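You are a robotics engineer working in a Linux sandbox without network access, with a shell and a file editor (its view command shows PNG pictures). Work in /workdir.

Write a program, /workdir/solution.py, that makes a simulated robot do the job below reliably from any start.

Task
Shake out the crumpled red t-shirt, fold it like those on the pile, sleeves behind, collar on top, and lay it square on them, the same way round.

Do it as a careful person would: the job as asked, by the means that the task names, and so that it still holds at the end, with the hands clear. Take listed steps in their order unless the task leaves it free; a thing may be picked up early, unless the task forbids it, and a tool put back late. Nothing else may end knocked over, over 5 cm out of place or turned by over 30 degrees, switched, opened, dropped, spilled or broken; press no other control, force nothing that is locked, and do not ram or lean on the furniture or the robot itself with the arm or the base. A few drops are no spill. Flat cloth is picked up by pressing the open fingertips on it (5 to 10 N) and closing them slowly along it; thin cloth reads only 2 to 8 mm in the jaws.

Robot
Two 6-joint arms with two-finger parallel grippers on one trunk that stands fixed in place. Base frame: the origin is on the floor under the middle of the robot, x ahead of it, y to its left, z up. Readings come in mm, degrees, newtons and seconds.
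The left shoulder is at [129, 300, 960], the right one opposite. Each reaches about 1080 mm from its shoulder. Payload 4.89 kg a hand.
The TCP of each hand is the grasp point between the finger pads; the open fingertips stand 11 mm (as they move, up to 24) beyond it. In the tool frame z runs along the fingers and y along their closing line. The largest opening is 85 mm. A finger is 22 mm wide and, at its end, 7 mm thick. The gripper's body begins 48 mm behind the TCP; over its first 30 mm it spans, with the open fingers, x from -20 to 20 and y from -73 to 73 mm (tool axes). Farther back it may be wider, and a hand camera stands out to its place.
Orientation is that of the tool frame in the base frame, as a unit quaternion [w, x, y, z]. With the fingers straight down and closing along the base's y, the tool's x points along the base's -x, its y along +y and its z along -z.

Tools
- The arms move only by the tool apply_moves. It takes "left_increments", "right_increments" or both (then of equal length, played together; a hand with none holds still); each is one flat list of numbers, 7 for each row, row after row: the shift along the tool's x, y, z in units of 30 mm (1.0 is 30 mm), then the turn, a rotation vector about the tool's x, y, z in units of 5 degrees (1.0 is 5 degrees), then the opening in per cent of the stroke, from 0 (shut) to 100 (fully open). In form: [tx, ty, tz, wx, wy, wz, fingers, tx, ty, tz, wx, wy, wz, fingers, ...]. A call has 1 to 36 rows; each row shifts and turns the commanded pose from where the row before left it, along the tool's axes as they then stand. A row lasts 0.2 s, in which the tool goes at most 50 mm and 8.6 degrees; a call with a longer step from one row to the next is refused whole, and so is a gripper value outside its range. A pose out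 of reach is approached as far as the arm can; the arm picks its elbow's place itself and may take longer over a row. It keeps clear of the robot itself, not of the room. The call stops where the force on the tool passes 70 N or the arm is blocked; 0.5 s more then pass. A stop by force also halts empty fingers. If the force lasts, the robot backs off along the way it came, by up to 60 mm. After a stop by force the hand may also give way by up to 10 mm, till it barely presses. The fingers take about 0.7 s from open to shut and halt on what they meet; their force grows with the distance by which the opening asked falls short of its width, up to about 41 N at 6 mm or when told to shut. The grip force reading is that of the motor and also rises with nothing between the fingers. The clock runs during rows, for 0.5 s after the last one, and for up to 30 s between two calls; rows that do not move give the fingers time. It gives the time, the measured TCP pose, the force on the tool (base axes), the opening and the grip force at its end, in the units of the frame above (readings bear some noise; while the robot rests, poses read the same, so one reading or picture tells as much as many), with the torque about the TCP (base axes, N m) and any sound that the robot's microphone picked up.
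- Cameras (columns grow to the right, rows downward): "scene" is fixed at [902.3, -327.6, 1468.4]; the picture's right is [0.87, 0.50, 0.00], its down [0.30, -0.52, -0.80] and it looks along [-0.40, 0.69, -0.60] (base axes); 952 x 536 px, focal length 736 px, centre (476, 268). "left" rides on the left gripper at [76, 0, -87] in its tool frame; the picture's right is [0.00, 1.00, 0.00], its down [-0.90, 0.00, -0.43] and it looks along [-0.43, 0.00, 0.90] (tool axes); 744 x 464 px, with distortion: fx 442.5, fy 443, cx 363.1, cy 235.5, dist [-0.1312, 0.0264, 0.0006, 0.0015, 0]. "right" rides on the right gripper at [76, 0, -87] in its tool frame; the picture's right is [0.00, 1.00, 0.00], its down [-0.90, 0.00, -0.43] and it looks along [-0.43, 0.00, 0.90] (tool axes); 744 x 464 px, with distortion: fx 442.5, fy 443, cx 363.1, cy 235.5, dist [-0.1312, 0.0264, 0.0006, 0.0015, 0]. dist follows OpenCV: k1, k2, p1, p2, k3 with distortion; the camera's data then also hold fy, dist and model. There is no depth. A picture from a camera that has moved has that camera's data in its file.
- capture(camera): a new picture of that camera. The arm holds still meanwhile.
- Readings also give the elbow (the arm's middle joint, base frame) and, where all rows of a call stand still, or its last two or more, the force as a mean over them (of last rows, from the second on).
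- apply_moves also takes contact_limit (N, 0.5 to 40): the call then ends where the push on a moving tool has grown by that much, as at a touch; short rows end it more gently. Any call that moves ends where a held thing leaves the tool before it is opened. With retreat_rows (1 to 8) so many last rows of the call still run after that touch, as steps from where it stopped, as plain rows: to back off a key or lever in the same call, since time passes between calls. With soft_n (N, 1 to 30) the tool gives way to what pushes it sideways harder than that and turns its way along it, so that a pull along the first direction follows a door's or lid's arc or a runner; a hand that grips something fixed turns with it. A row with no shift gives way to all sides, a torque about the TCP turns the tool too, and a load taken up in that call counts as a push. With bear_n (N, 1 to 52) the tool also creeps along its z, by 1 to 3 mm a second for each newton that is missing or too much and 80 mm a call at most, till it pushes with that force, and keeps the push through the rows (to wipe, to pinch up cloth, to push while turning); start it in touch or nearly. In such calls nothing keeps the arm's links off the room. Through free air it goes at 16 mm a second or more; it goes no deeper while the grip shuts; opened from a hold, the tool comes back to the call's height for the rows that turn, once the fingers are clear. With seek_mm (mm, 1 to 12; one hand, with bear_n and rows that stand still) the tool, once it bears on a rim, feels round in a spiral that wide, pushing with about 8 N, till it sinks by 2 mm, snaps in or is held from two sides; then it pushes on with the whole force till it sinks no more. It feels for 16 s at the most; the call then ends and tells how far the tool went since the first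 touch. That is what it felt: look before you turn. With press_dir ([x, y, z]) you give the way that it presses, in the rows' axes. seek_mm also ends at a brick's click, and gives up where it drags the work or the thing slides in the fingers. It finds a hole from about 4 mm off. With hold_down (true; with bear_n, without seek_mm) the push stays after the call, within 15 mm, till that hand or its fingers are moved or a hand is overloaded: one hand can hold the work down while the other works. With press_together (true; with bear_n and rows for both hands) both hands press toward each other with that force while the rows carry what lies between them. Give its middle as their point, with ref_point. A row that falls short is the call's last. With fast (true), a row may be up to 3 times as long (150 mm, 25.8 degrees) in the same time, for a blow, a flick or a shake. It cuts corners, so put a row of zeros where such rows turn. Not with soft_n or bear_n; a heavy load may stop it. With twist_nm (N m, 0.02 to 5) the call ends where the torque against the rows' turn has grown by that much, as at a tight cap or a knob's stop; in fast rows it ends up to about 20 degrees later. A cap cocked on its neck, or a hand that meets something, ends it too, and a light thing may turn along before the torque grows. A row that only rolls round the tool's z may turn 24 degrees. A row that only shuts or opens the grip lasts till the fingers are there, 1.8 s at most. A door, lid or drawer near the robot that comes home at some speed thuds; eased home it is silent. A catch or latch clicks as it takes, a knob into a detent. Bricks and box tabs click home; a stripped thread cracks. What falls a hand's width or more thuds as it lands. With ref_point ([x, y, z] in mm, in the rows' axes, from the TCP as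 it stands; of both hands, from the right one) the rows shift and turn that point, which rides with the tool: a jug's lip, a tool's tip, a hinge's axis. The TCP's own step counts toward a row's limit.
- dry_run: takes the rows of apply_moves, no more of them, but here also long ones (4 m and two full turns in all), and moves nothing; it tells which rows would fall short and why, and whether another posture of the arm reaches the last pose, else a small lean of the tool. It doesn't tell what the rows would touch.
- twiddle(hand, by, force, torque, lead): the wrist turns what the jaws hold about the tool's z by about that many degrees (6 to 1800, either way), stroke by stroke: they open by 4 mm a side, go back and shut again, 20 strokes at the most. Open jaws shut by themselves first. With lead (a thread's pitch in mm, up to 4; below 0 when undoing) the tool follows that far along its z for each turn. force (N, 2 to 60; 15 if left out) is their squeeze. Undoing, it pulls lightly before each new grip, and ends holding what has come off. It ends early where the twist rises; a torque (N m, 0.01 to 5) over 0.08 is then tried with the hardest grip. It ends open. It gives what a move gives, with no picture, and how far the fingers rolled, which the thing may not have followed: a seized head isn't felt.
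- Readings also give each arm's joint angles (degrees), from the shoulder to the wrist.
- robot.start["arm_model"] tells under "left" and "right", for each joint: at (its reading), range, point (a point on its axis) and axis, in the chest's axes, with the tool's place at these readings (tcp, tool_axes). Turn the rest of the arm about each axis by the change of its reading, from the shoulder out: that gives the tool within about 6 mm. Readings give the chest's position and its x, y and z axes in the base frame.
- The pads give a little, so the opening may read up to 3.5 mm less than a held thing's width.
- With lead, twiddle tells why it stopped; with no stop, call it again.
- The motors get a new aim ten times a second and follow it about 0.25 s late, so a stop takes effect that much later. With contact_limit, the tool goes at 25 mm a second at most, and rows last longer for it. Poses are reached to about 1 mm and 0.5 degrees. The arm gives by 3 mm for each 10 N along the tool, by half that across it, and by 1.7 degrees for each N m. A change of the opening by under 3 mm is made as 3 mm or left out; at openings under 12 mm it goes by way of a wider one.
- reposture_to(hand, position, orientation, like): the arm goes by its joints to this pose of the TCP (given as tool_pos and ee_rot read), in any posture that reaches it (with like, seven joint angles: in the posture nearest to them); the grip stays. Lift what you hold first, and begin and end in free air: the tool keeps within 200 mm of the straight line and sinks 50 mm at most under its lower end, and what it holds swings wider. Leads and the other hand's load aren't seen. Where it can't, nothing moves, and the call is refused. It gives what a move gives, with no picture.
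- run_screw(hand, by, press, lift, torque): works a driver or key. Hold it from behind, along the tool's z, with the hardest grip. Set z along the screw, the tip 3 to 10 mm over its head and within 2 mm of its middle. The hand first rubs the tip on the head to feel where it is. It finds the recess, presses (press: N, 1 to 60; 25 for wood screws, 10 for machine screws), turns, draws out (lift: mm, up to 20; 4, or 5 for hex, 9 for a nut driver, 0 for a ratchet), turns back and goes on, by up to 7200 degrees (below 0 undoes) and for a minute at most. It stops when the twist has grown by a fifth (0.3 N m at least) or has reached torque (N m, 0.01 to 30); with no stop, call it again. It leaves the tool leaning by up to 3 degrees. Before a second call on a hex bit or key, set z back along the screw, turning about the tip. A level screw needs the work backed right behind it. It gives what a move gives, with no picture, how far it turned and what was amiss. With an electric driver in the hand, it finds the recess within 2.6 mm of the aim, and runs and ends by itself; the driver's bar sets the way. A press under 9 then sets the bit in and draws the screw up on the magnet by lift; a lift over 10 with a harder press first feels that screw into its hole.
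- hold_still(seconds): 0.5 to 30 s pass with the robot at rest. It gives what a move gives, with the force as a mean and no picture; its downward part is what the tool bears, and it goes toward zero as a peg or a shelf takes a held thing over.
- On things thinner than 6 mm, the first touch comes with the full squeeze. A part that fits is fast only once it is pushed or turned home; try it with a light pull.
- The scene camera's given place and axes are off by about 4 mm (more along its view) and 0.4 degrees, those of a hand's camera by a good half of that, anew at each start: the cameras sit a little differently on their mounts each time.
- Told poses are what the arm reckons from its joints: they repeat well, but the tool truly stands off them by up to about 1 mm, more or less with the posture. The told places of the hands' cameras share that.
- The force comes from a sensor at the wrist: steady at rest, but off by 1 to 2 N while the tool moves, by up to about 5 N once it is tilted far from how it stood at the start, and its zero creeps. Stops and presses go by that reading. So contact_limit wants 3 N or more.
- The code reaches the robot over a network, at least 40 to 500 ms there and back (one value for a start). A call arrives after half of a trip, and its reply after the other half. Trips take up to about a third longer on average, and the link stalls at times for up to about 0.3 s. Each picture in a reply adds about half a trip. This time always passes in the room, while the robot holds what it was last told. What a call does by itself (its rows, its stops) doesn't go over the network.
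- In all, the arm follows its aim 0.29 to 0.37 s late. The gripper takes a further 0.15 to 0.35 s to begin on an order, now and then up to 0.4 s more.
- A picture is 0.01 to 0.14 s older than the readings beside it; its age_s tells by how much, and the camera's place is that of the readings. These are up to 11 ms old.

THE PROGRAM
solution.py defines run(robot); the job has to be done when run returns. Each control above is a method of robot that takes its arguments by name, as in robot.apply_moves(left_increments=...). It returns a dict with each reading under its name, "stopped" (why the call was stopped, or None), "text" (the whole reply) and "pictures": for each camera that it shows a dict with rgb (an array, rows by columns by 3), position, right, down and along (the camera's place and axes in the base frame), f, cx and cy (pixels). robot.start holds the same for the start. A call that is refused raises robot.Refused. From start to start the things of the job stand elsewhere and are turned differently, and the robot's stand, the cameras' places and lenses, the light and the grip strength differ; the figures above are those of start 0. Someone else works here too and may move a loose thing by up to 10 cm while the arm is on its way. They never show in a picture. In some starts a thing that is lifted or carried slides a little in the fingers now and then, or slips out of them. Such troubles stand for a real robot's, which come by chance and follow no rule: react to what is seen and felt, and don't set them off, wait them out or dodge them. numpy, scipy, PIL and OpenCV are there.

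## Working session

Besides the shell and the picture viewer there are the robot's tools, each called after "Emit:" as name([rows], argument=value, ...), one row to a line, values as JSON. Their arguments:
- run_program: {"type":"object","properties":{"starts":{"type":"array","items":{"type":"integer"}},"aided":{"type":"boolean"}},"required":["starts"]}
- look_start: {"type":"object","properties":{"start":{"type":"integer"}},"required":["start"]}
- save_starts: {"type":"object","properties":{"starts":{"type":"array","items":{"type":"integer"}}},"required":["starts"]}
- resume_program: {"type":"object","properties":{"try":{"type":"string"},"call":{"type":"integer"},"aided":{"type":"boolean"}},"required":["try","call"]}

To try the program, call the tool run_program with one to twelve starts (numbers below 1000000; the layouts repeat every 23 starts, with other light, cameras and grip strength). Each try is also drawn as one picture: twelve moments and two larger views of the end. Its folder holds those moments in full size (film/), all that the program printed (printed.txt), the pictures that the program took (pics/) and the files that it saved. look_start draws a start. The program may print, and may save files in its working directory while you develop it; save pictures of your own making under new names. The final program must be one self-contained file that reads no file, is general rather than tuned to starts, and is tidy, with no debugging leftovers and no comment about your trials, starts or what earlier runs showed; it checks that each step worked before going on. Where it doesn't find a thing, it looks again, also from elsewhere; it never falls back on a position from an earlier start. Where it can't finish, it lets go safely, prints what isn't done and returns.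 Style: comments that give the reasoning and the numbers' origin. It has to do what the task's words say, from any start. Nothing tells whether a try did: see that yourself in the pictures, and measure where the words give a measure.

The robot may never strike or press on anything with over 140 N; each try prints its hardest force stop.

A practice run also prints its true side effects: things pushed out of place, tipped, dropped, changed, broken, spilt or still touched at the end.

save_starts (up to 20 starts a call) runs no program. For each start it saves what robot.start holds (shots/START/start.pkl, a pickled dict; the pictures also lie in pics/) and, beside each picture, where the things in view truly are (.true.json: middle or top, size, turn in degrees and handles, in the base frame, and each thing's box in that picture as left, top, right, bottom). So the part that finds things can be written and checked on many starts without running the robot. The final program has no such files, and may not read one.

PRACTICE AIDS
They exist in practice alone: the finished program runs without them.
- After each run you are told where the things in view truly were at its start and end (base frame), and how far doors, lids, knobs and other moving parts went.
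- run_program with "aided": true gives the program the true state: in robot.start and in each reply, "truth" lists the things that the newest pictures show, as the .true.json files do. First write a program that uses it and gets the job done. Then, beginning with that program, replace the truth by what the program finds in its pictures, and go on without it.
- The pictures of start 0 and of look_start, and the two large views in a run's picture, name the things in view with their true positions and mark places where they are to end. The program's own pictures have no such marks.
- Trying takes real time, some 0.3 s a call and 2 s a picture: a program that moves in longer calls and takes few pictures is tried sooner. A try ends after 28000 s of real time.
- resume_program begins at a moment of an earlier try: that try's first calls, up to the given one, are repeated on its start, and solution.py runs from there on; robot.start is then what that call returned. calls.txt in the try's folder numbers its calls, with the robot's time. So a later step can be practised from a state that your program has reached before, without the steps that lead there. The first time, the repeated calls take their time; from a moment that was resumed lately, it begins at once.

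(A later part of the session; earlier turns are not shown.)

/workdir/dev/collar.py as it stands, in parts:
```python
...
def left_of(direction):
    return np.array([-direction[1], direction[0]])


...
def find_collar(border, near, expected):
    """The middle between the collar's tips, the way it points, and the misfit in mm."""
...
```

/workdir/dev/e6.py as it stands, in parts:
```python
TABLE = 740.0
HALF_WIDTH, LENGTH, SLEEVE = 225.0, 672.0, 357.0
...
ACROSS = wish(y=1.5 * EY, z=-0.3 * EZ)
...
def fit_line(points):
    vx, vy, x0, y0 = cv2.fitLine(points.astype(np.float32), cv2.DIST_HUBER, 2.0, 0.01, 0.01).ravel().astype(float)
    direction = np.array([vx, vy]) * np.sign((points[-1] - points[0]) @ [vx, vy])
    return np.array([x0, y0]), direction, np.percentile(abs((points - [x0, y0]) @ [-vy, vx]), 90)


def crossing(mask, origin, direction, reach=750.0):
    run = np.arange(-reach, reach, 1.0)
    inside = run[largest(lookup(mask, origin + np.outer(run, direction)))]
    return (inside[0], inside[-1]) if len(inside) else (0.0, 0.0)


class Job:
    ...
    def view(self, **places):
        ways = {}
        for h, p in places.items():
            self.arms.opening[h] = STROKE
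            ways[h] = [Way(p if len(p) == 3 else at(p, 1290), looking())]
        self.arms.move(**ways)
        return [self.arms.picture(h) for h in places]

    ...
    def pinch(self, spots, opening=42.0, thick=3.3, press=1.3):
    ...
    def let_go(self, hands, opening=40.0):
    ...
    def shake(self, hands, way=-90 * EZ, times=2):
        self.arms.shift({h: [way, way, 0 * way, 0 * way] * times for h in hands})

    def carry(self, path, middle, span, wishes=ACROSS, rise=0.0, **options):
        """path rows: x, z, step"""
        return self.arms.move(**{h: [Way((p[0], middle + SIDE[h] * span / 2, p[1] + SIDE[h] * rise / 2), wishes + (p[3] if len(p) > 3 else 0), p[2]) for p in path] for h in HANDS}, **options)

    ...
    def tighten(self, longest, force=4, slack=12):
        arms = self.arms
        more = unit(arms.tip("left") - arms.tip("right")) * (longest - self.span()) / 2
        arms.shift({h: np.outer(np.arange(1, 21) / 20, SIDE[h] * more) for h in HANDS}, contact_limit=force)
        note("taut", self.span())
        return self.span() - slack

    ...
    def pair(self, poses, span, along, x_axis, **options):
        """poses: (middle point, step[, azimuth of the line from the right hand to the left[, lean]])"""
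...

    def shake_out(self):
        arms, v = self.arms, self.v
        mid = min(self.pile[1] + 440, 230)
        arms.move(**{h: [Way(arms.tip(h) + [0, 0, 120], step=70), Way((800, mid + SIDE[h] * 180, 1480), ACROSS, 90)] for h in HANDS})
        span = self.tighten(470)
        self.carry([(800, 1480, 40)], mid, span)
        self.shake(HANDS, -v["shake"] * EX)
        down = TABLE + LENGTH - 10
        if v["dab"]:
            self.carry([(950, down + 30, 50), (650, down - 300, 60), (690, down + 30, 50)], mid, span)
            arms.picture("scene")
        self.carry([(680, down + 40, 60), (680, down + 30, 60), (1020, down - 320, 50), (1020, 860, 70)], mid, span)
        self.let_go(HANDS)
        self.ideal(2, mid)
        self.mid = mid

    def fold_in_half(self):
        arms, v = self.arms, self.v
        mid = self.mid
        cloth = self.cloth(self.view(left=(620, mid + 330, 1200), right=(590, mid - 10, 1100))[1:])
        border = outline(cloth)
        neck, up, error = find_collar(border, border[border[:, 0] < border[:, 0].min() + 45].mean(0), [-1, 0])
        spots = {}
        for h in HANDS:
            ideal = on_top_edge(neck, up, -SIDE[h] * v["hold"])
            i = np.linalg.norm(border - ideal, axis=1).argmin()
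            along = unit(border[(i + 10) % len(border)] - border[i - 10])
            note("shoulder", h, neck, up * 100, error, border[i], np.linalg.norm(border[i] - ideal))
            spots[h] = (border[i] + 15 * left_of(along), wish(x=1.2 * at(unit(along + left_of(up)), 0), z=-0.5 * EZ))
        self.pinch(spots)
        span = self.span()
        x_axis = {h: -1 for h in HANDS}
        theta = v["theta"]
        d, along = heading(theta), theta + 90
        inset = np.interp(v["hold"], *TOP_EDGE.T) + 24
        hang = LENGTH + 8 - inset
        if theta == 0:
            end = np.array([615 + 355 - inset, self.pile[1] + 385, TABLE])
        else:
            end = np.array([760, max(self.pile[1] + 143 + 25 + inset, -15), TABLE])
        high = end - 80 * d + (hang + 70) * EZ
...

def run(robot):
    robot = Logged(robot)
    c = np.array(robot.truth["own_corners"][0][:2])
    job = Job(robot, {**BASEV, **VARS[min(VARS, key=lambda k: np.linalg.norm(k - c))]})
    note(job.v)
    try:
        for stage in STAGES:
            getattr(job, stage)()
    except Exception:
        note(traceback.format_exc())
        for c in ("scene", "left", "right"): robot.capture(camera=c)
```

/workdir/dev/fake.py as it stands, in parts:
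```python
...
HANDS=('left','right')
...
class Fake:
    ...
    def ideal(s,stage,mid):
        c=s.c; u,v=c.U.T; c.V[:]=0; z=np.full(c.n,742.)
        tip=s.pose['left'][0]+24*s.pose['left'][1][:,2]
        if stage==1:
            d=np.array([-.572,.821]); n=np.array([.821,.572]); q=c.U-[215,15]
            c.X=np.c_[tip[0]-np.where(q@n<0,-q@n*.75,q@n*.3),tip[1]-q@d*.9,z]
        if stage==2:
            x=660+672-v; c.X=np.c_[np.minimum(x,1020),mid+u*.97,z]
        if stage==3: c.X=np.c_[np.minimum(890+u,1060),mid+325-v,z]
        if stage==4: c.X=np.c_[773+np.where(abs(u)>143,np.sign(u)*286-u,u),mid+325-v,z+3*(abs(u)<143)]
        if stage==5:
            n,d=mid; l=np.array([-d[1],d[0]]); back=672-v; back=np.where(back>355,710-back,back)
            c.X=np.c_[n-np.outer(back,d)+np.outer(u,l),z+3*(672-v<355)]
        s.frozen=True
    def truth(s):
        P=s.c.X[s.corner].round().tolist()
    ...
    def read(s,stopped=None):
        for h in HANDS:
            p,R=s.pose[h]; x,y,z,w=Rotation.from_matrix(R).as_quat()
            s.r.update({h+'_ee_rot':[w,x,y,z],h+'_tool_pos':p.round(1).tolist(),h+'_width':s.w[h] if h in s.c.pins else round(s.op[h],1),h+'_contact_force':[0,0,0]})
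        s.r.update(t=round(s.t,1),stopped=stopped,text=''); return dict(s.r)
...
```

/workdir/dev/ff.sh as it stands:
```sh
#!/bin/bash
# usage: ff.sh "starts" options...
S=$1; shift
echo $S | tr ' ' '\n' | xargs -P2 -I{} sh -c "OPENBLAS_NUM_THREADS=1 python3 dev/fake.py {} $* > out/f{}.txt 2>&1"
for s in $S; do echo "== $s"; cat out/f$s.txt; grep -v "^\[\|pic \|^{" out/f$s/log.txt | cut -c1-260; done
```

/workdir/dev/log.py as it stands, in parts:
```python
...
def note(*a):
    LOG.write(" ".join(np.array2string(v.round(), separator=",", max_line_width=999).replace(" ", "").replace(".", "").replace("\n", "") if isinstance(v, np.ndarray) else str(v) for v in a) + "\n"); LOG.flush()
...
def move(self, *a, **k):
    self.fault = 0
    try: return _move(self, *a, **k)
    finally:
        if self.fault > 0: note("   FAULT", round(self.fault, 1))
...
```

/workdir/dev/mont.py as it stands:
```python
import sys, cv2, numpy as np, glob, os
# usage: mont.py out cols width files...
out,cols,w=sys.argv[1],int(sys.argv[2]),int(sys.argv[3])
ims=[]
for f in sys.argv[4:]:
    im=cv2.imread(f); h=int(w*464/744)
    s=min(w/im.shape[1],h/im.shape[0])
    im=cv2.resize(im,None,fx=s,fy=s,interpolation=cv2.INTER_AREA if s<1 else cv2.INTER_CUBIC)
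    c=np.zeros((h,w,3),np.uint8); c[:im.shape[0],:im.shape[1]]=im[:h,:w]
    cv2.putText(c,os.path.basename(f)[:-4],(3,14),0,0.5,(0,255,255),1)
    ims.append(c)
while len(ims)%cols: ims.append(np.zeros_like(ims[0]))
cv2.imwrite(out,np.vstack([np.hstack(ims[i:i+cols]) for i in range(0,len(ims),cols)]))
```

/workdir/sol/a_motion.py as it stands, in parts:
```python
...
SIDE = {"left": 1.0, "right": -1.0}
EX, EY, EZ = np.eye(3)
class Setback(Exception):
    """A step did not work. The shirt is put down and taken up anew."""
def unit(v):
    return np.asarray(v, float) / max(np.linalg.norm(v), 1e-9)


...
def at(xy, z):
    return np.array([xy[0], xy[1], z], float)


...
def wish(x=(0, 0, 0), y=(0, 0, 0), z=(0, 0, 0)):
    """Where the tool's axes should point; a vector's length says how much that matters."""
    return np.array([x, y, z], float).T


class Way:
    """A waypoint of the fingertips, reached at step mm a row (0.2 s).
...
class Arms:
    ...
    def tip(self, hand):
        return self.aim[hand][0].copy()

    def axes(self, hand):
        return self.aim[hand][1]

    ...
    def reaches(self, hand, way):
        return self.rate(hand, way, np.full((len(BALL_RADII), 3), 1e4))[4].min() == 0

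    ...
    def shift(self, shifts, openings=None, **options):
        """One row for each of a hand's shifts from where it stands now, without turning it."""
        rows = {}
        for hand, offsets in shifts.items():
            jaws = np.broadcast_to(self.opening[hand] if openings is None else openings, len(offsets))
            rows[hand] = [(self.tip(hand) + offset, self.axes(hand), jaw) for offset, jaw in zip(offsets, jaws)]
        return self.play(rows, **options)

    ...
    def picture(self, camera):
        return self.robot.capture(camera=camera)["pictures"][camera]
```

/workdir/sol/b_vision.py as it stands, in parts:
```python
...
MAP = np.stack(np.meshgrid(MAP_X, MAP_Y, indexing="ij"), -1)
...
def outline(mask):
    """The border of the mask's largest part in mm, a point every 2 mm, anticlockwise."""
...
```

```bash
cd /workdir; python3 - <<'E'
s=open('dev/e6.py').read()
i=s.index("    def shake_out(self):")
head=s[:i]
tail='''    def shake_out(self):
        arms, v = self.arms, self.v
        mid = max(self.pile[1] + 400, 130)
        arms.move(**{h: [Way(arms.tip(h) + [0, 0, 120], step=70), Way((760, mid + SIDE[h] * 180, 1470), ACROSS, 90)] for h in HANDS})
        span = self.tighten(470)
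        self.carry([(760, 1470, 40)], mid, span)
        self.shake(HANDS, -v["shake"] * EX)
        z = TABLE + LENGTH + 25
        far = 1000
        while not arms.reaches("right", Way((far + 8, mid - span / 2, z))): far -= 5
        note("throw from", far)
        self.carry([(far, z, 50)], mid, span)
        t = v["throw"]
        rows = [[-t * k, 0, 0] for k in np.arange(1, 8) / 7] + [[-t, 0, 0]] + [[-t / 2, 0, 0], [0, 0, 0], [0, 0, -20], [0, 0, -80], [-20, 0, -150], [-70, 0, -220]]
        arms.shift({h: np.array(rows, float) for h in HANDS})
        arms.picture("scene")
        self.carry([(v["hemx"] + 130, 900, 60), (v["hemx"], 775, 45)], mid, span)
        arms.picture("scene")
        self.let_go(HANDS)
        self.ideal(6, mid)
        self.mid = mid

    def fold_in_half(self):
        arms, v = self.arms, self.v
        mid = self.mid
        cloth = self.cloth(self.view(left=(660, mid + 200, 1290), right=(640, mid - 200, 1220)))
        cells = MAP[cloth]
        end = cells[abs(cells[:, 1] - mid) < 100, 0].max()
        xs = np.arange(max(self.front + 16, end - 440), end - 320, 2.0)
        seams = np.array([[f(cells[abs(cells[:, 0] - x) < 1.5, 1]) for f in (np.max, np.min)] for x in xs])
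        point, up, wobble = fit_line(np.c_[xs, seams.mean(1)])
        border = outline(cloth)
        try:
            neck, up2, error = find_collar(border, np.array([end, mid]), [1, 0])
        except Setback:
            neck, up2, error = np.array([end, mid]), up, 99
        note("body", point, up * 100, wobble, "width", np.percentile(seams[:, 0] - seams[:, 1], [0, 50, 100]), "collar", end, neck, up2 * 100, error)
        up = unit(np.array([end, mid]) - point) if error > 4 else unit(neck - point)
        middle = point + up * (end - v["half"] - point[0]) / up[0]
        right, left = crossing(cloth, middle, left_of(up))
        if middle[0] < self.front + 30 or not 380 < left - right < 480: raise Setback("half line")
        spots = {"left": middle + (left - v["jin"]) * left_of(up), "right": middle + (right + v["jin"]) * left_of(up)}
        self.pinch({h: (p, wish(x=-1.5 * at(left_of(up), 0), z=-EZ)) for h, p in spots.items()}, v["jop"], 3.3, 2.0)
        span = self.span()
        x_axis = {h: -1 for h in HANDS}
        ridge = v["jop"] / 2
        hang = v["half"] - ridge
        high = TABLE + hang + 110
        self.pair([(at(middle, 870), 50), (at((760, mid), high), 70)], span - 10, 90, x_axis)
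        span = self.tighten(span + 70, 3, 8)
        self.pair([(at((760, mid), high), 40)], span, 90, x_axis)
        if v["shake2"]: self.shake(HANDS, -v["shake2"] * EX)
        arms.picture("scene")
        y = max(self.pile[1] + 143 + 15, -70)
        x = 765
        self.pair([(at((x, y + 60), high), 60, 30), (at((x, y - 30), high), 50, 0)], span, 0, x_axis)
        arms.picture("scene")
        top = TABLE + hang + v["drag"]
        end = y + hang + v["drag"]
        lean = wish(z=2 * unit(-1.3 * EY - EZ))
        self.pair([(at((x, y), top), 30), (at((x, end - 150), TABLE + 165), 45), (at((x, end - 45), TABLE + 55), 45, 0, lean), (at((x, end), TABLE + 18), 25, 0, lean)], span, 0, x_axis)
        self.let_go(HANDS, 30)
        self.packet = np.array([x, end - hang]), np.array([0.0, -1.0])
        self.ideal(5, self.packet)

    def fold_onto_pile(self):
        arms, v = self.arms, self.v
        neck, up = self.packet
        c = neck - 178 * up
        pictures = self.view(left=(650, c[1] + 200, 1270), right=(630, c[1] - 170, 1200))
        cloth = self.cloth(pictures, TABLE + 8)
        border = outline(cloth)
        local = (border - neck) @ np.array([up, left_of(up)]).T
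        fold = border[(local[:, 0] < -280) & (abs(local[:, 1]) < 160)]
        point, along, wobble = fit_line(fold)
        up = left_of(along) * np.sign(left_of(along) @ up)
        cells = MAP[cloth]
        seam = np.median([crossing(cloth, point + k * up, left_of(up))[1] for k in range(30, 80, 10)])
        centre = point + (seam - HALF_WIDTH) * left_of(up)
        length = ((cells - centre) @ up)[abs((cells - centre) @ left_of(up)) < 90].max()
        try:
            neck, up2, error = find_collar(border, centre + length * up, up)
        except Setback:
            neck, up2, error = centre + length * up, up, 99
        note("packet", self.packet[0], "fold", centre, up * 100, wobble, "length", length, "collar", neck, up2 * 100, error, "off", (neck - centre) @ left_of(up))
        if error > 3.5: neck = centre + length * up
        side = 1
        a, b = v["in"]
        x_axis = dict(left=1, right=1)
        spots = {"right": neck + 141 * left_of(up) - a * up, "left": centre + 141 * left_of(up) + b * up}
        self.pinch({h: (p, wish(x=-1.5 * x_axis[h] * at(up, 0), z=-EZ)) for h, p in spots.items()}, v["hop"], v["thick"], v["press2"])
        span = self.span() * 1.02
        a0 = np.degrees(np.arctan2(up[1], up[0])) + 180
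        ridge = v["hop"] / 2
        top = 781.0
        x = self.pile[0] - 5 + (b - a) / 2
        fall = 143 + SLEEVE - ridge
        c = (spots["left"] + spots["right"]) / 2
        def spot(t, h): return np.array([x, self.pile[1] + side * (141 - t), top + h])
        turn = 282 - ridge + v["extra"]
        t0 = 282 + turn - fall
        self.pair([(at(c, 880), 40, a0)], span, 180, x_axis)
        arms.picture("scene")
        self.pair([(at(c, top + fall + 50), 60, a0), (spot(t0 - 40, fall + 70), 60, 180)], span, 180, x_axis)
        self.shake(HANDS, v["shake3"] * side * EY)
        arms.picture("scene")
        self.pair([(spot(t0 - 40, fall + 50), 40), (spot(t0 - 40, fall + 45), 40), (spot(t0 - 40, fall + 40), 40), (spot(272, turn + 10), 45)], span, 180, x_axis)
        arms.picture("right")
        lean = wish(z=2 * unit(-1.3 * side * EY - EZ))
        self.pair([(spot(ridge + 38, 62), 45, 180, lean), (spot(ridge - 7, 26), 25, 180, lean)], span, 180, x_axis)
        for h in HANDS: note("   end", h, "z", arms.axes(h)[:, 2] * 100, "x", arms.axes(h)[:, 0] * 100)
        self.let_go(HANDS, 30)
        py = self.pile[1]
        self.view(left=(700, py + 380, 1150), right=(660, py, 1200))

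BASEV = dict(depth=660, shake=90, bin=30, press=1.3, throw=200, hemx=440, half=362, jin=24, jop=48, shake2=50, drag=40, hop=54, thick=4.6, press2=3.0, extra=38, shake3=50)
BASEV["in"] = (82, 35)
VARS = {(867, 195): dict(), (853, 131): dict(throw=260, shake2=0, drag=70, hop=62, hemx=400), (894, 215): dict(throw=150, shake2=80, drag=20, hop=48, press2=4.0, extra=25)}
STAGES = ["survey", "take_first_corner", "take_second_corner", "shake_out", "fold_in_half", "fold_onto_pile"]

'''
run=s[s.index("def run(robot):"):]
open('dev/e7.py','w').write(head+tail+run)
f=open('dev/fake.py').read()
f=f.replace("        s.frozen=True\n    def truth","        if stage==6: c.X=np.c_[np.maximum(420+v,588),mid+u,z-np.maximum(168-v,0)]\n        s.frozen=True\n    def truth")
open('dev/fake.py','w').write(f)
E
cat sol/a_motion.py sol/b_vision.py dev/collar.py dev/log.py dev/e7.py > solution.py; dev/ff.sh "20 7 0 5"
```

```text
== 20
start 20: t=115 real=38 x [-176.  173.] y [-135.  156.] neck [164.  31.  12.]
room 592.0 1288.0 698.0 [851,-334] [662,-478] [1018,-190]
   pinch left [841,25,741] z [0,0,-100] x [-84,-55,-0]
B [744,80] 104.41718875833662 [743,81,742] dist 349.90851284675125
   pinch right [774,75,741] z [0,0,-100] x [-98,18,-0]
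taut 365.43938000898163
throw from 980
body [716,130] [100,0] 0.0 width [452,452,456] collar 1090.0 [1091,129] [100,0] 0.7461101676984655
   pinch left [728,333,741] z [0,-0,-100] x [0,-100,0]
   pinch right [728,-72,741] z [0,-0,-100] x [-4,-100,0]
taut 411.05311461084676
packet [765,0] fold [765,348] [0,-100] 0.46398972437431735 length 345.9333501695923 collar [764,1] [-0,-100] 0.6573735772334105 off -2.2699938388309358
   pinch right [905,83,747] z [8,33,-94] x [23,91,34]
   pinch left [906,313,741] z [-0,-0,-100] x [-1,100,-0]
   end left z [0,-77,-64] x [-100,-1,-0]
   end right z [16,-30,-94] x [-97,-24,-9]
== 7
start 7: t=116 real=39 x [-175.  146.] y [-141.  175.] neck [47. 29. 12.]
room 592.0 1288.0 898.0 [853,-133] [664,-276] [1018,10]
   pinch left [854,198,741] z [0,0,-100] x [-97,-25,-0]
B [745,282] 104.69390378681364 [743,282,742] dist 348.63950163566807
   pinch right [775,277,750] z [64,-1,-77] x [-77,1,-64]
taut 365.5702306558369
throw from 910
body [741,267] [100,0] 1.0 width [450,454,454] collar 1090.0 [1091,268] [100,0] 0.744753551315654
   pinch left [728,471,741] z [-0,0,-100] x [-5,-100,0]
   pinch right [728,64,741] z [-0,-0,-100] x [-3,-100,0]
taut 409.00475126441575
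packet [765,65] fold [765,412] [0,-100] 0.5437969496356443 length 346.0094544707955 collar [764,66] [0,-100] 0.6970690090940088 off -1.2289690167430187
   pinch right [905,148,747] z [22,45,-87] x [38,78,50]
   pinch left [906,377,741] z [-0,0,-100] x [5,100,0]
   end left z [15,-75,-64] x [-98,-20,-0]
   end right z [41,-29,-87] x [-91,-23,-35]
== 0
start 0: t=117 real=43 x [-184.  172.] y [-129.  218.] neck [162.  39.  12.]
room 592.0 1288.0 798.0 [851,-233] [662,-376] [1018,-90]
   pinch left [863,186,741] z [0,0,-100] x [-81,-59,-0]
B [745,182] 104.2698012664391 [743,182,742] dist 348.73510175115774
   pinch right [775,177,744] z [17,-2,-98] x [-98,9,-17]
taut 365.53633492199026
throw from 965
body [743,167] [100,0] 1.0 width [450,454,454] collar 1092.0 [1091,168] [100,0] 0.7613773852130293
   pinch left [730,371,741] z [-0,-0,-100] x [-7,-100,0]
   pinch right [730,-36,741] z [-0,-0,-100] x [-0,-100,0]
taut 412.93844961996876
packet [765,-30] fold [768,318] [0,-100] 0.4277066884466825 length 347.57524177988853 collar [764,-29] [-0,-100] 0.64039606671906 off -4.866717985837154
   pinch right [904,53,747] z [9,33,-94] x [26,90,34]
   pinch left [909,283,741] z [-0,0,-100] x [3,100,0]
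   end left z [7,-76,-64] x [-100,-10,-0]
   end right z [28,-41,-87] x [-96,-13,-25]
== 5
  WARN call 45 left wall [959. 383. 828.] j=[ 20.  68.  38. -11.  49.  15.] slack=44 gap=65
start 5: t=115 real=42 x [-180.  172.] y [-132.  177.] neck [160.  32.  12.]
room 592.0 1288.0 748.0 [899,-283] [710,-426] [1068,-140]
   pinch left [867,99,741] z [0,0,-100] x [-96,-27,-0]
B [745,130] 104.90008161686482 [743,132,742] dist 350.5121062700931
   pinch right [774,126,741] z [0,-0,-100] x [-99,13,-0]
taut 365.61329937203345
throw from 980
body [718,130] [100,0] 1.0 width [452,452,456] collar 1092.0 [1091,130] [100,0] 0.6455540232754446
   pinch left [730,332,741] z [-0,-0,-100] x [0,-100,0]
   pinch right [730,-73,741] z [-0,-0,-100] x [-5,-100,0]
taut 410.95288216491184
packet [765,0] fold [766,348] [0,-100] 0.6117371428118107 length 347.532460235082 collar [763,1] [0,-100] 0.6497294167866713 off -3.0909939677894256
   pinch right [904,83,747] z [8,33,-94] x [23,91,34]
   pinch left [907,313,741] z [0,-0,-100] x [-1,100,-0]
   end left z [7,-86,-50] x [-100,-8,-0]
   end right z [36,-35,-87] x [-93,-7,-35]
```

```bash
cd /workdir; python3 - <<'E'
s=open('dev/e7.py').read()
s=s.replace("y = max(self.pile[1] + 143 + 15, -70)","y = max(self.pile[1] + 143 + 15, -85)")
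s=s.replace('(at((x, y - 30), high), 50, 0)]','(at((x, y), high), 50, 0)]')
s=s.replace('top = TABLE + hang + v["drag"]\n        end = y + hang + v["drag"]','top = TABLE + hang + 15\n        end = y + hang + 15 + v["drag"]')
s=s.replace("drag=40, hop=54","drag=10, hop=54").replace("drag=70, hop=62","drag=35, hop=62").replace("drag=20, hop=48","drag=0, hop=48")
open('dev/e7.py','w').write(s)
E
cat sol/a_motion.py sol/b_vision.py dev/collar.py dev/log.py dev/e7.py > solution.py; dev/ff.sh "20 0" | grep -v "pinch left"
```

```text
== 20
start 20: t=115 real=39 x [-179.  167.] y [-141.  175.] neck [154.   6.  12.]
room 592.0 1288.0 698.0 [851,-334] [662,-478] [1018,-190]
B [744,80] 104.41718875833662 [743,81,742] dist 349.90851284675125
   pinch right [774,75,741] z [0,0,-100] x [-98,18,-0]
taut 365.43938000898163
throw from 980
body [716,130] [100,0] 0.0 width [452,452,456] collar 1090.0 [1091,129] [100,0] 0.7461101676984655
   pinch right [728,-72,741] z [0,-0,-100] x [-4,-100,0]
taut 411.05311461084676
packet [765,-35] fold [767,312] [-0,-100] 3.036904034393052e-05 length 346.00001527166535 collar [764,-35] [0,-100] 0.6766894074587463 off -2.8029822892419913
   pinch right [905,47,747] z [9,33,-94] x [26,90,34]
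   end left z [1,-77,-64] x [-100,-1,-0]
   end right z [16,-30,-94] x [-97,-24,-9]
== 0
start 0: t=117 real=41 x [-180.  145.] y [-134.  185.] neck [122.  28.  12.]
room 592.0 1288.0 798.0 [851,-233] [662,-376] [1018,-90]
B [745,182] 104.2698012664391 [743,182,742] dist 348.73510175115774
   pinch right [775,177,744] z [17,-2,-98] x [-98,9,-17]
taut 365.53633492199026
throw from 965
body [743,167] [100,0] 1.0 width [450,454,454] collar 1092.0 [1091,168] [100,0] 0.7613773852130293
   pinch right [730,-36,741] z [-0,-0,-100] x [-0,-100,0]
taut 412.93844961996876
packet [765,-50] fold [765,298] [0,-100] 0.5485445542303725 length 347.86460195270394 collar [765,-49] [0,-100] 0.6781481504828866 off -0.8010179828196092
   pinch right [906,33,747] z [10,33,-94] x [27,90,34]
   end left z [7,-76,-64] x [-100,-10,-0]
   end right z [28,-41,-87] x [-96,-13,-25]
```

Emit:
run_program(starts=[0,1,3], aided=true)

```text
start 0: the program ran to its end; ended at 187 s after 73 calls; force stops 0; side effects: none; picture: runs/015_start0/film.png
truly, at the start (base frame, mm): red t-shirt middle [758.0, 295.0, 774.0], its own corners (two of the hem, then the upper outer ends) [[867.0, 195.0, 742.0], [879.0, 365.0, 742.0], [770.0, 276.0, 777.0], [700.0, 189.0, 789.0]], the middle of its top edge [769.0, 349.0, 802.0], 15% lying open; folded red t-shirt middle [851.0, -233.0, 769.0], turned -89.0 degrees; folded red t-shirt middle [857.0, -228.0, 749.0], turned -91.0 degrees
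truly, at the end (base frame, mm): red t-shirt middle [823.0, -235.0, 792.0], its own corners (two of the hem, then the upper outer ends) [[1000.0, -154.0, 781.0], [967.0, -261.0, 781.0], [861.0, -168.0, 780.0], [866.0, -248.0, 788.0]], the middle of its top edge [996.0, -254.0, 783.0], 28% lying open

start 1: the program ran to its end; ended at 161 s after 64 calls; force stops 0; side effects: none; picture: runs/015_start1/film.png
truly, at the start (base frame, mm): red t-shirt middle [773.0, 256.0, 774.0], its own corners (two of the hem, then the upper outer ends) [[853.0, 131.0, 742.0], [909.0, 291.0, 742.0], [780.0, 234.0, 777.0], [690.0, 169.0, 790.0]], the middle of its top edge [799.0, 305.0, 802.0], 15% lying open
truly, at the end (base frame, mm): red t-shirt middle [807.0, -242.0, 793.0], its own corners (two of the hem, then the upper outer ends) [[993.0, -103.0, 781.0], [929.0, -208.0, 780.0], [864.0, -209.0, 784.0], [800.0, -275.0, 803.0]], the middle of its top edge [983.0, -232.0, 787.0], 28% lying open

start 3: the program ran to its end; ended at 177 s after 73 calls; force stops 0; side effects: none; picture: runs/015_start3/film.png
truly, at the start (base frame, mm): red t-shirt middle [760.0, 278.0, 774.0], its own corners (two of the hem, then the upper outer ends) [[894.0, 215.0, 742.0], [856.0, 380.0, 742.0], [777.0, 263.0, 777.0], [736.0, 160.0, 790.0]], the middle of its top edge [755.0, 333.0, 802.0], 15% lying open
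truly, at the end (base frame, mm): red t-shirt middle [815.0, -230.0, 791.0], its own corners (two of the hem, then the upper outer ends) [[979.0, -154.0, 789.0], [953.0, -263.0, 781.0], [891.0, -188.0, 780.0], [826.0, -261.0, 793.0]], the middle of its top edge [996.0, -212.0, 781.0], 29% lying open
```

```bash
cd /workdir; for s in 0 1 3; do echo "== $s"; ls runs/015_start$s/pics | grep png | tr '\n' ' '; echo; grep -A200 "^throw" runs/015_start$s/log.txt | cut -c1-210 | grep -E "^[a-z]|pic|n=4\] .*pinch|Error|FAULT" ; done
```

```text
== 0
000_left.png 000_right.png 000_scene.png 002_left.png 003_right.png 012_right.png 024_right.png 044_scene.png 046_scene.png 050_left.png 051_right.png 069_scene.png 071_scene.png 076_left.png 077_right.png 085_scene.png 088_scene.png 090_right.png 095_left.png 096_right.png 
throw from 970
  31 pic scene [[916,359,1229],[887,-26,1201],[964,-34,741],[944,428,746]] [1106,141,742] 0.3 1242.0 [[879,-31,1200],[1038,-110,744],[1040,342,750],[896,422,746]]
  33 pic scene [[460,365,763],[419,-17,785],[900,-17,741],[869,459,749]] [1036,180,742] 0.79 795.0 [[408,-16,785],[968,-76,751],[986,348,747],[403,366,776]]
  36 pic left [[578,398,500],[569,-16,520],[892,-20,741],[863,461,750]] [1030,180,742] 0.6 772.0 [[560,-22,517],[945,-87,752],[979,349,748],[566,393,499]]
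  37 pic right [[578,398,500],[569,-16,520],[892,-20,741],[863,461,750]] [1030,180,742] 0.6 772.0 [[560,-22,517],[945,-87,752],[979,349,748],[566,393,499]]
body [659,186] [100,-1] 0.9343921502483454 width [428,432,444] collar 1048.0 [1035,195] [100,0] 5.04985221129434
[41 t=109.2 r=4364 n=4] fold_in_half/pinch L [695,382,767] 5.5 [-1,0,5] R [678,-6,768] 3.1 [-0,-0,5] 
[42 t=112.1 r=4436 n=4] fold_in_half/pinch L [695,382,767] 5.5 [-2,0,5] R [678,-6,775] 48.0 [-0,-0,-0] 
[45 t=120.4 r=4804 n=4] fold_in_half/pinch L [694,382,768] 3.1 [-1,0,3] R [678,-6,767] 3.6 [-0,2,6] 
taut 450.36978500215093
  50 pic scene [[739,376,857],[733,-61,886],[722,-90,974],[727,399,976]] [784,159,875] 0.09 1208.0 [[724,-115,975],[770,-117,971],[785,432,965],[714,396,987]]
  52 pic scene [[978,-33,859],[540,-54,884],[503,-72,967],[1006,-37,987]] [765,-79,877] 0.1 1208.0 [[481,-124,966],[1048,-81,981],[1001,-24,997],[492,-78,977]]
  56 pic left [[981,-24,742],[612,17,683],[575,121,561],[1008,125,741]] [752,-18,744] 0.44 762.0 [[581,6,741],[981,-24,742],[1003,308,753],[537,293,700]]
  57 pic right [[981,-24,742],[612,17,683],[575,121,561],[1008,125,741]] [752,-18,744] 0.44 762.0 [[581,6,741],[981,-24,742],[1003,308,753],[537,293,700]]
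packet [765,-48] fold [776,311] [-2,-100] 1.6313764805313609 length 338.5268765908632 collar [738,-22] [6,-100] 5.679277185832198 off -32.72742749936413
[61 t=162.5 r=6174 n=4] fold_onto_pile/pinch L [917,275,769] 4.8 [1,-0,6] R [913,42,771] 7.2 [0,-0,6] 
  63 pic scene [[925,-16,819],[579,13,724],[570,115,630],[966,134,741]] [814,-18,769] 0.37 899.0 [[578,11,737],[935,-14,828],[954,311,829],[582,314,754]]
  66 pic scene [[1006,-171,1278],[981,-170,927],[858,-203,829],[877,-127,1165]] [981,-213,1186] 0.09 1342.0 [[724,-235,957],[994,-238,1112],[1008,-163,1288],[689,-113,1257]]
  68 pic right [[1003,-353,1026],[967,-261,781],[861,-169,782],[870,-341,916]] [988,-399,943] 0.16 1104.0 [[1005,-410,865],[969,-252,787],[723,-229,781],[676,-399,951]]
  72 pic left [[1000,-154,781],[967,-261,781],[861,-168,780],[866,-248,788]] [996,-254,783] 0.28 833.0 [[657,-351,802],[988,-379,785],[991,-105,791],[674,-98,811]]
  73 pic right [[1000,-154,781],[967,-261,781],[861,-168,780],[866,-248,788]] [996,-254,783] 0.28 833.0 [[657,-351,802],[988,-379,785],[991,-105,791],[674,-98,811]]
== 1
000_left.png 000_right.png 000_scene.png 002_left.png 003_right.png 012_right.png 023_right.png 036_scene.png 038_scene.png 042_left.png 043_right.png 054_scene.png 056_scene.png 061_left.png 062_right.png 070_scene.png 073_scene.png 075_right.png 080_left.png 081_right.png 
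throw from 970
  27 pic scene [[919,354,1228],[891,-31,1212],[992,-30,741],[956,337,741]] [1114,155,742] 0.29 1241.0 [[882,-36,1228],[1069,-74,752],[1023,409,747],[872,360,1193]]
  29 pic scene [[423,354,769],[394,-24,783],[884,7,741],[841,368,742]] [1009,202,742] 0.8 798.0 [[386,-31,785],[953,-46,756],[893,450,750],[370,363,791]]
  32 pic left [[565,379,456],[567,-46,509],[883,7,741],[837,368,741]] [1005,204,742] 0.57 768.0 [[575,-56,510],[952,-44,756],[890,450,750],[580,406,715]]
  33 pic right [[565,379,456],[567,-46,509],[883,7,741],[837,368,741]] [1005,204,742] 0.57 768.0 [[575,-56,510],[952,-44,756],[890,450,750],[580,406,715]]
body [656,183] [100,7] 1.3411170407284771 width [446,448,468] collar 1028.0 [1010,192] [98,19] 4.8616861820951645
[37 t=98.9 r=3729 n=4] fold_in_half/pinch L [678,390,766] 5.2 [-1,0,4] R [656,-20,766] 4.8 [-1,-0,5] 
taut 477.60574602268537
  41 pic scene [[744,347,837],[709,-74,901],[764,-72,925],[756,424,992]] [770,198,868] 0.1 1203.0 [[714,-86,901],[821,-74,921],[797,443,995],[732,410,1003]]
  43 pic scene [[947,-46,837],[519,-35,899],[530,-89,925],[1026,-61,997]] [800,-82,867] 0.11 1201.0 [[531,-147,922],[1060,-92,999],[1049,-69,1009],[509,-43,899]]
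  47 pic left [[949,-22,742],[597,58,639],[563,85,602],[1019,151,741]] [787,-5,746] 0.44 774.0 [[584,10,739],[949,-22,742],[1007,318,762],[554,329,694]]
  48 pic right [[949,-22,742],[597,58,639],[563,85,602],[1019,151,741]] [787,-5,746] 0.44 774.0 [[584,10,739],[949,-22,742],[1007,318,762],[554,329,694]]
packet [765,-26] fold [795,322] [-3,-100] 1.5300709978277773 length 353.6913434425337 collar [860,-19] [-2,-100] 5.134579759277976 off 74.19982279229316
[52 t=139.8 r=5781 n=4] fold_onto_pile/pinch L [934,282,769] 7.2 [-0,-1,6] R [926,33,770] 6.8 [0,0,5] 
  54 pic scene [[937,-9,892],[587,60,703],[560,86,685],[934,177,741]] [852,-2,798] 0.37 907.0 [[937,-9,892],[967,321,864],[589,330,751],[578,54,740]]
  57 pic scene [[983,-188,1328],[933,-173,878],[857,-232,850],[825,-130,1156]] [962,-205,1209] 0.1 1345.0 [[716,-256,943],[962,-244,1141],[942,-139,1317],[657,-140,1311]]
  59 pic right [[990,-384,1094],[929,-208,784],[864,-209,784],[809,-331,907]] [971,-391,971] 0.15 1101.0 [[983,-417,897],[929,-208,784],[696,-279,796],[663,-389,1061]]
  63 pic left [[993,-103,781],[929,-208,780],[864,-209,784],[800,-275,803]] [983,-232,787] 0.28 830.0 [[655,-356,807],[963,-386,780],[992,-94,790],[653,-110,810]]
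  64 pic right [[993,-103,781],[929,-208,780],[864,-209,784],[800,-275,803]] [983,-232,787] 0.28 830.0 [[655,-356,807],[963,-386,780],[992,-94,790],[653,-110,810]]
== 3
000_left.png 000_right.png 000_scene.png 002_left.png 003_right.png 012_right.png 022_right.png 042_scene.png 044_scene.png 048_left.png 049_right.png 061_scene.png 063_scene.png 068_left.png 069_right.png 082_scene.png 085_scene.png 087_right.png 092_left.png 093_right.png 
throw from 970
  31 pic scene [[918,359,1222],[889,-25,1195],[1002,-23,741],[1037,360,750]] [1057,145,742] 0.27 1239.0 [[878,-32,1199],[1076,-75,749],[1037,424,747],[881,367,1199]]
  33 pic scene [[452,367,758],[417,-14,781],[919,-4,741],[934,396,755]] [1040,181,742] 0.8 794.0 [[407,-14,786],[972,-77,751],[931,460,751],[406,371,779]]
  36 pic left [[570,397,514],[581,-42,539],[917,-5,741],[931,397,755]] [1038,181,742] 0.62 764.0 [[567,-48,576],[971,-77,751],[929,460,752],[570,397,514]]
  37 pic right [[570,397,514],[581,-42,539],[917,-5,741],[931,397,755]] [1038,181,742] 0.62 764.0 [[567,-48,576],[971,-77,751],[929,460,752],[570,397,514]]
body [682,179] [100,-1] 0.5252242639456199 width [446,450,450] collar 1054.0 [1045,186] [100,2] 4.750281359688832
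[41 t=108.8 r=4201 n=4] fold_in_half/pinch L [698,381,767] 3.6 [0,-0,4] R [688,-20,767] 5.2 [-1,-1,7] 
taut 456.3565064021955
  46 pic scene [[763,374,866],[747,-67,891],[771,-72,940],[787,408,976]] [828,191,864] 0.13 1206.0 [[735,-65,890],[805,-109,937],[762,452,984],[752,461,976]]
  48 pic scene [[968,-34,866],[529,-55,892],[527,-83,938],[1014,-79,988]] [796,-89,861] 0.1 1202.0 [[498,-122,934],[998,-117,1132],[1060,-34,994],[530,-43,891]]
  52 pic left [[976,-24,742],[593,20,667],[578,68,583],[1004,69,757]] [782,-45,742] 0.44 771.0 [[584,-26,743],[987,-24,746],[1005,296,767],[551,293,697]]
  53 pic right [[976,-24,742],[593,20,667],[578,68,583],[1004,69,757]] [782,-45,742] 0.44 771.0 [[584,-26,743],[987,-24,746],[1005,296,767],[551,293,697]]
packet [765,-58] fold [785,295] [-5,-100] 1.7722392133249516 length 364.9338204980272 collar [792,-52] [2,-100] 5.123386976718213 off 25.258016776736735
[57 t=145.3 r=5463 n=4] fold_onto_pile/pinch L [924,252,768] 4.0 [-1,0,7] R [912,-1,770] 6.8 [-0,0,7] 
[58 t=148.2 r=5626 n=4] fold_onto_pile/pinch L [924,252,774] 48.4 [0,0,-0] R [912,-1,770] 6.8 [-1,0,7] 
[61 t=154.8 r=5817 n=4] fold_onto_pile/pinch L [924,253,769] 7.6 [1,-1,10] R [912,-1,771] 6.4 [0,0,2] 
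  63 pic scene [[898,-26,829],[585,23,742],[574,71,666],[985,113,743]] [844,-46,792] 0.37 906.0 [[915,-30,876],[969,289,839],[612,307,756],[578,22,732]]
  66 pic scene [[982,-155,1289],[958,-192,949],[883,-217,861],[838,-117,1148]] [982,-191,1229] 0.11 1349.0 [[996,-227,1159],[985,-142,1287],[668,-100,1265],[707,-237,980]]
  68 pic right [[982,-363,1028],[953,-263,781],[889,-188,783],[833,-333,890]] [993,-385,974] 0.15 1097.0 [[662,-394,876],[1012,-408,898],[955,-251,783],[746,-240,789]]
  72 pic left [[979,-154,789],[953,-263,781],[891,-188,780],[826,-261,793]] [996,-212,781] 0.29 832.0 [[658,-343,818],[989,-373,793],[973,-87,791],[657,-93,814]]
  73 pic right [[979,-154,789],[953,-263,781],[891,-188,780],[826,-261,793]] [996,-212,781] 0.29 832.0 [[658,-343,818],[989,-373,793],[973,-87,791],[657,-93,814]]
```

```bash
cd /workdir; R=runs/015_start; python3 dev/mont.py out/a.png 3 640 ${R}0/pics/051_right.png ${R}1/pics/043_right.png ${R}3/pics/049_right.png ${R}0/pics/077_right.png ${R}1/pics/062_right.png ${R}3/pics/069_right.png ${R}0/pics/096_right.png ${R}1/pics/081_right.png ${R}3/pics/093_right.png
```

```text
(no output)
```

View /workdir/out/a.png

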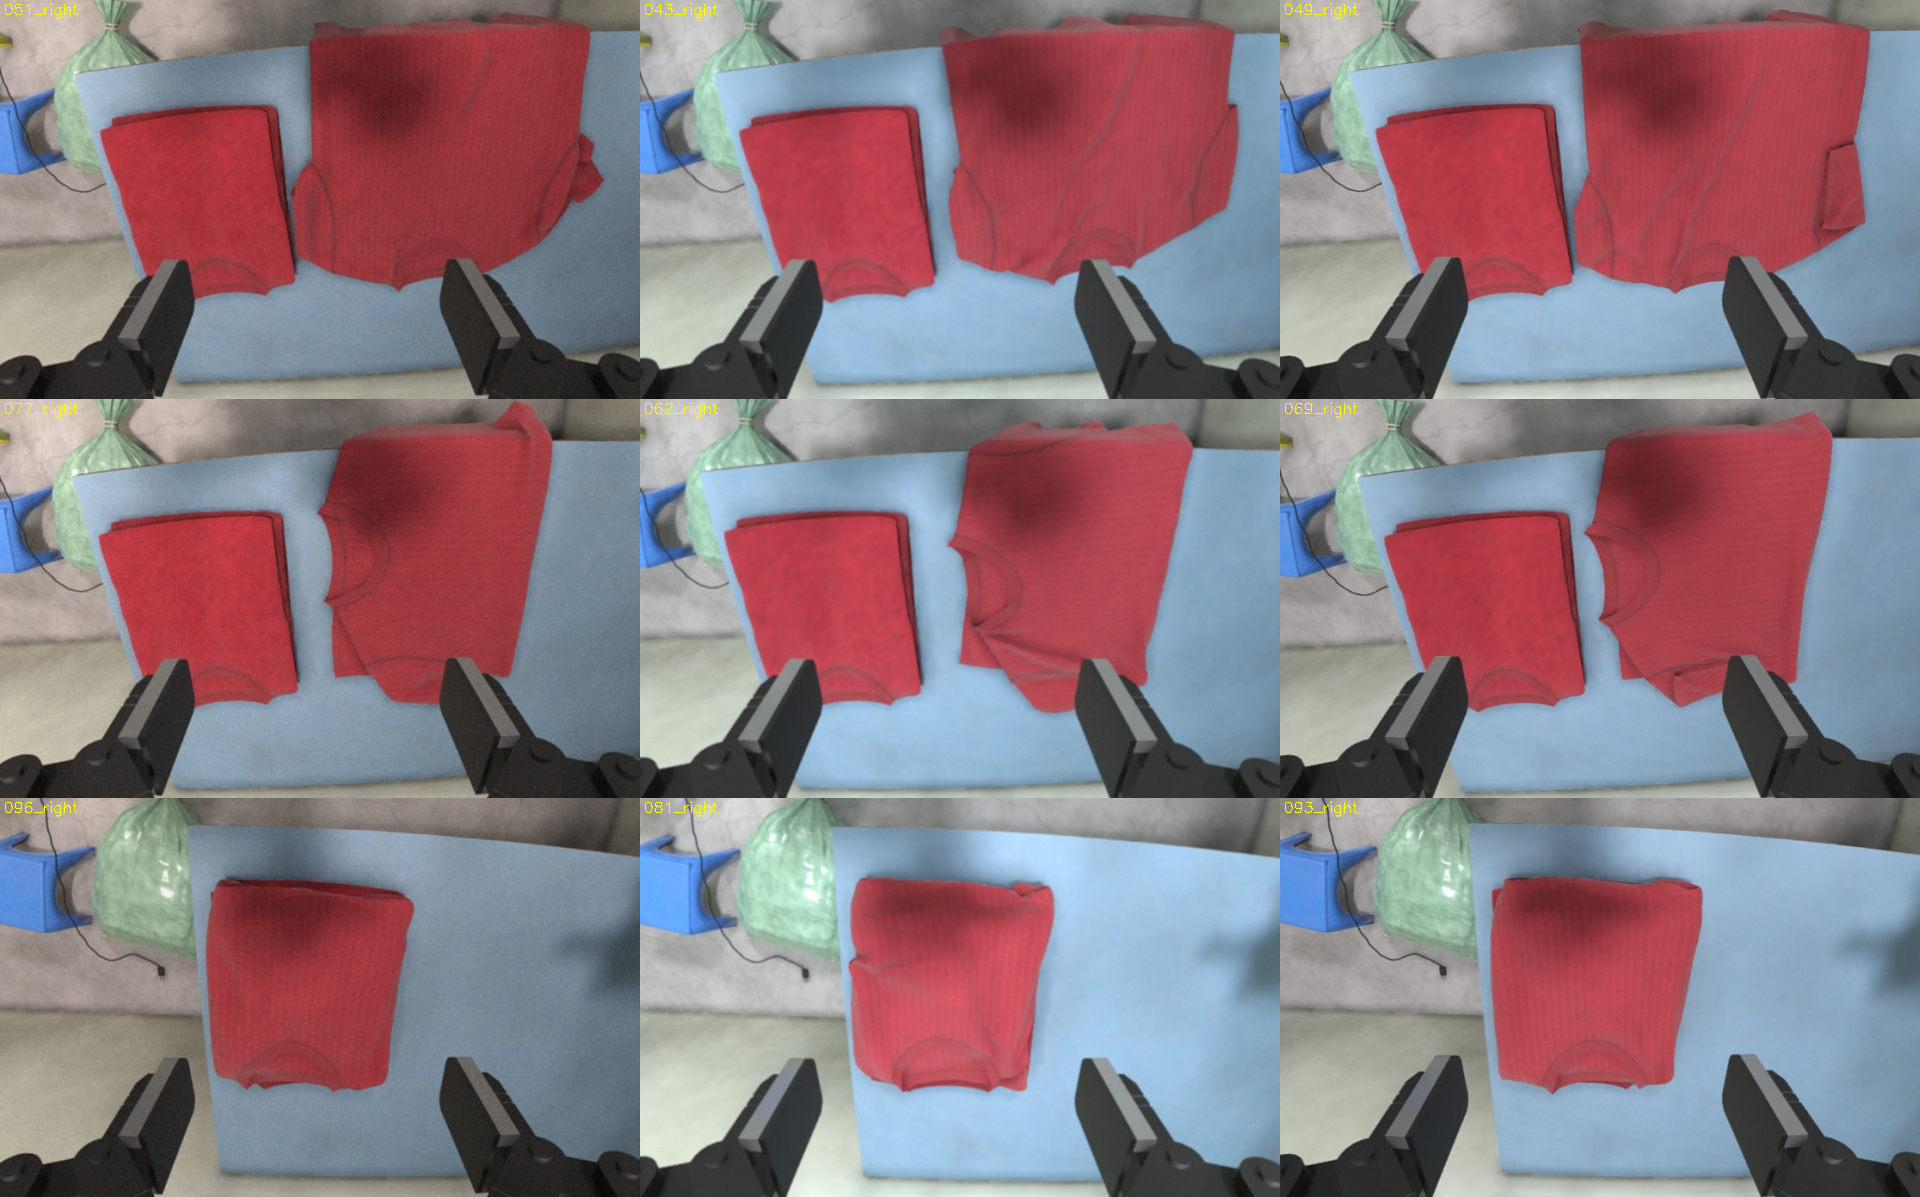

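```bash
cd /workdir; R=runs/015_start; W=620:1080:-430:-30; python3 dev/o.py out/a.png 1 4 ${R}0/pics/003_right.png:$W:779 ${R}0/pics/096_right.png:$W:800 ${R}1/pics/081_right.png:$W:800 ${R}3/pics/093_right.png:$W:800 ${R}0/pics/077_right.png:$W:779 ${R}0/pics/095_left.png:$W:800 ${R}1/pics/080_left.png:$W:800 ${R}3/pics/092_left.png:$W:800;  python3 dev/mont.py out/b.png 3 640 ${R}0/pics/095_left.png ${R}1/pics/080_left.png ${R}3/pics/092_left.png ${R}0/pics/090_right.png ${R}1/pics/075_right.png ${R}3/pics/087_right.png
```

```text
(no output)
```

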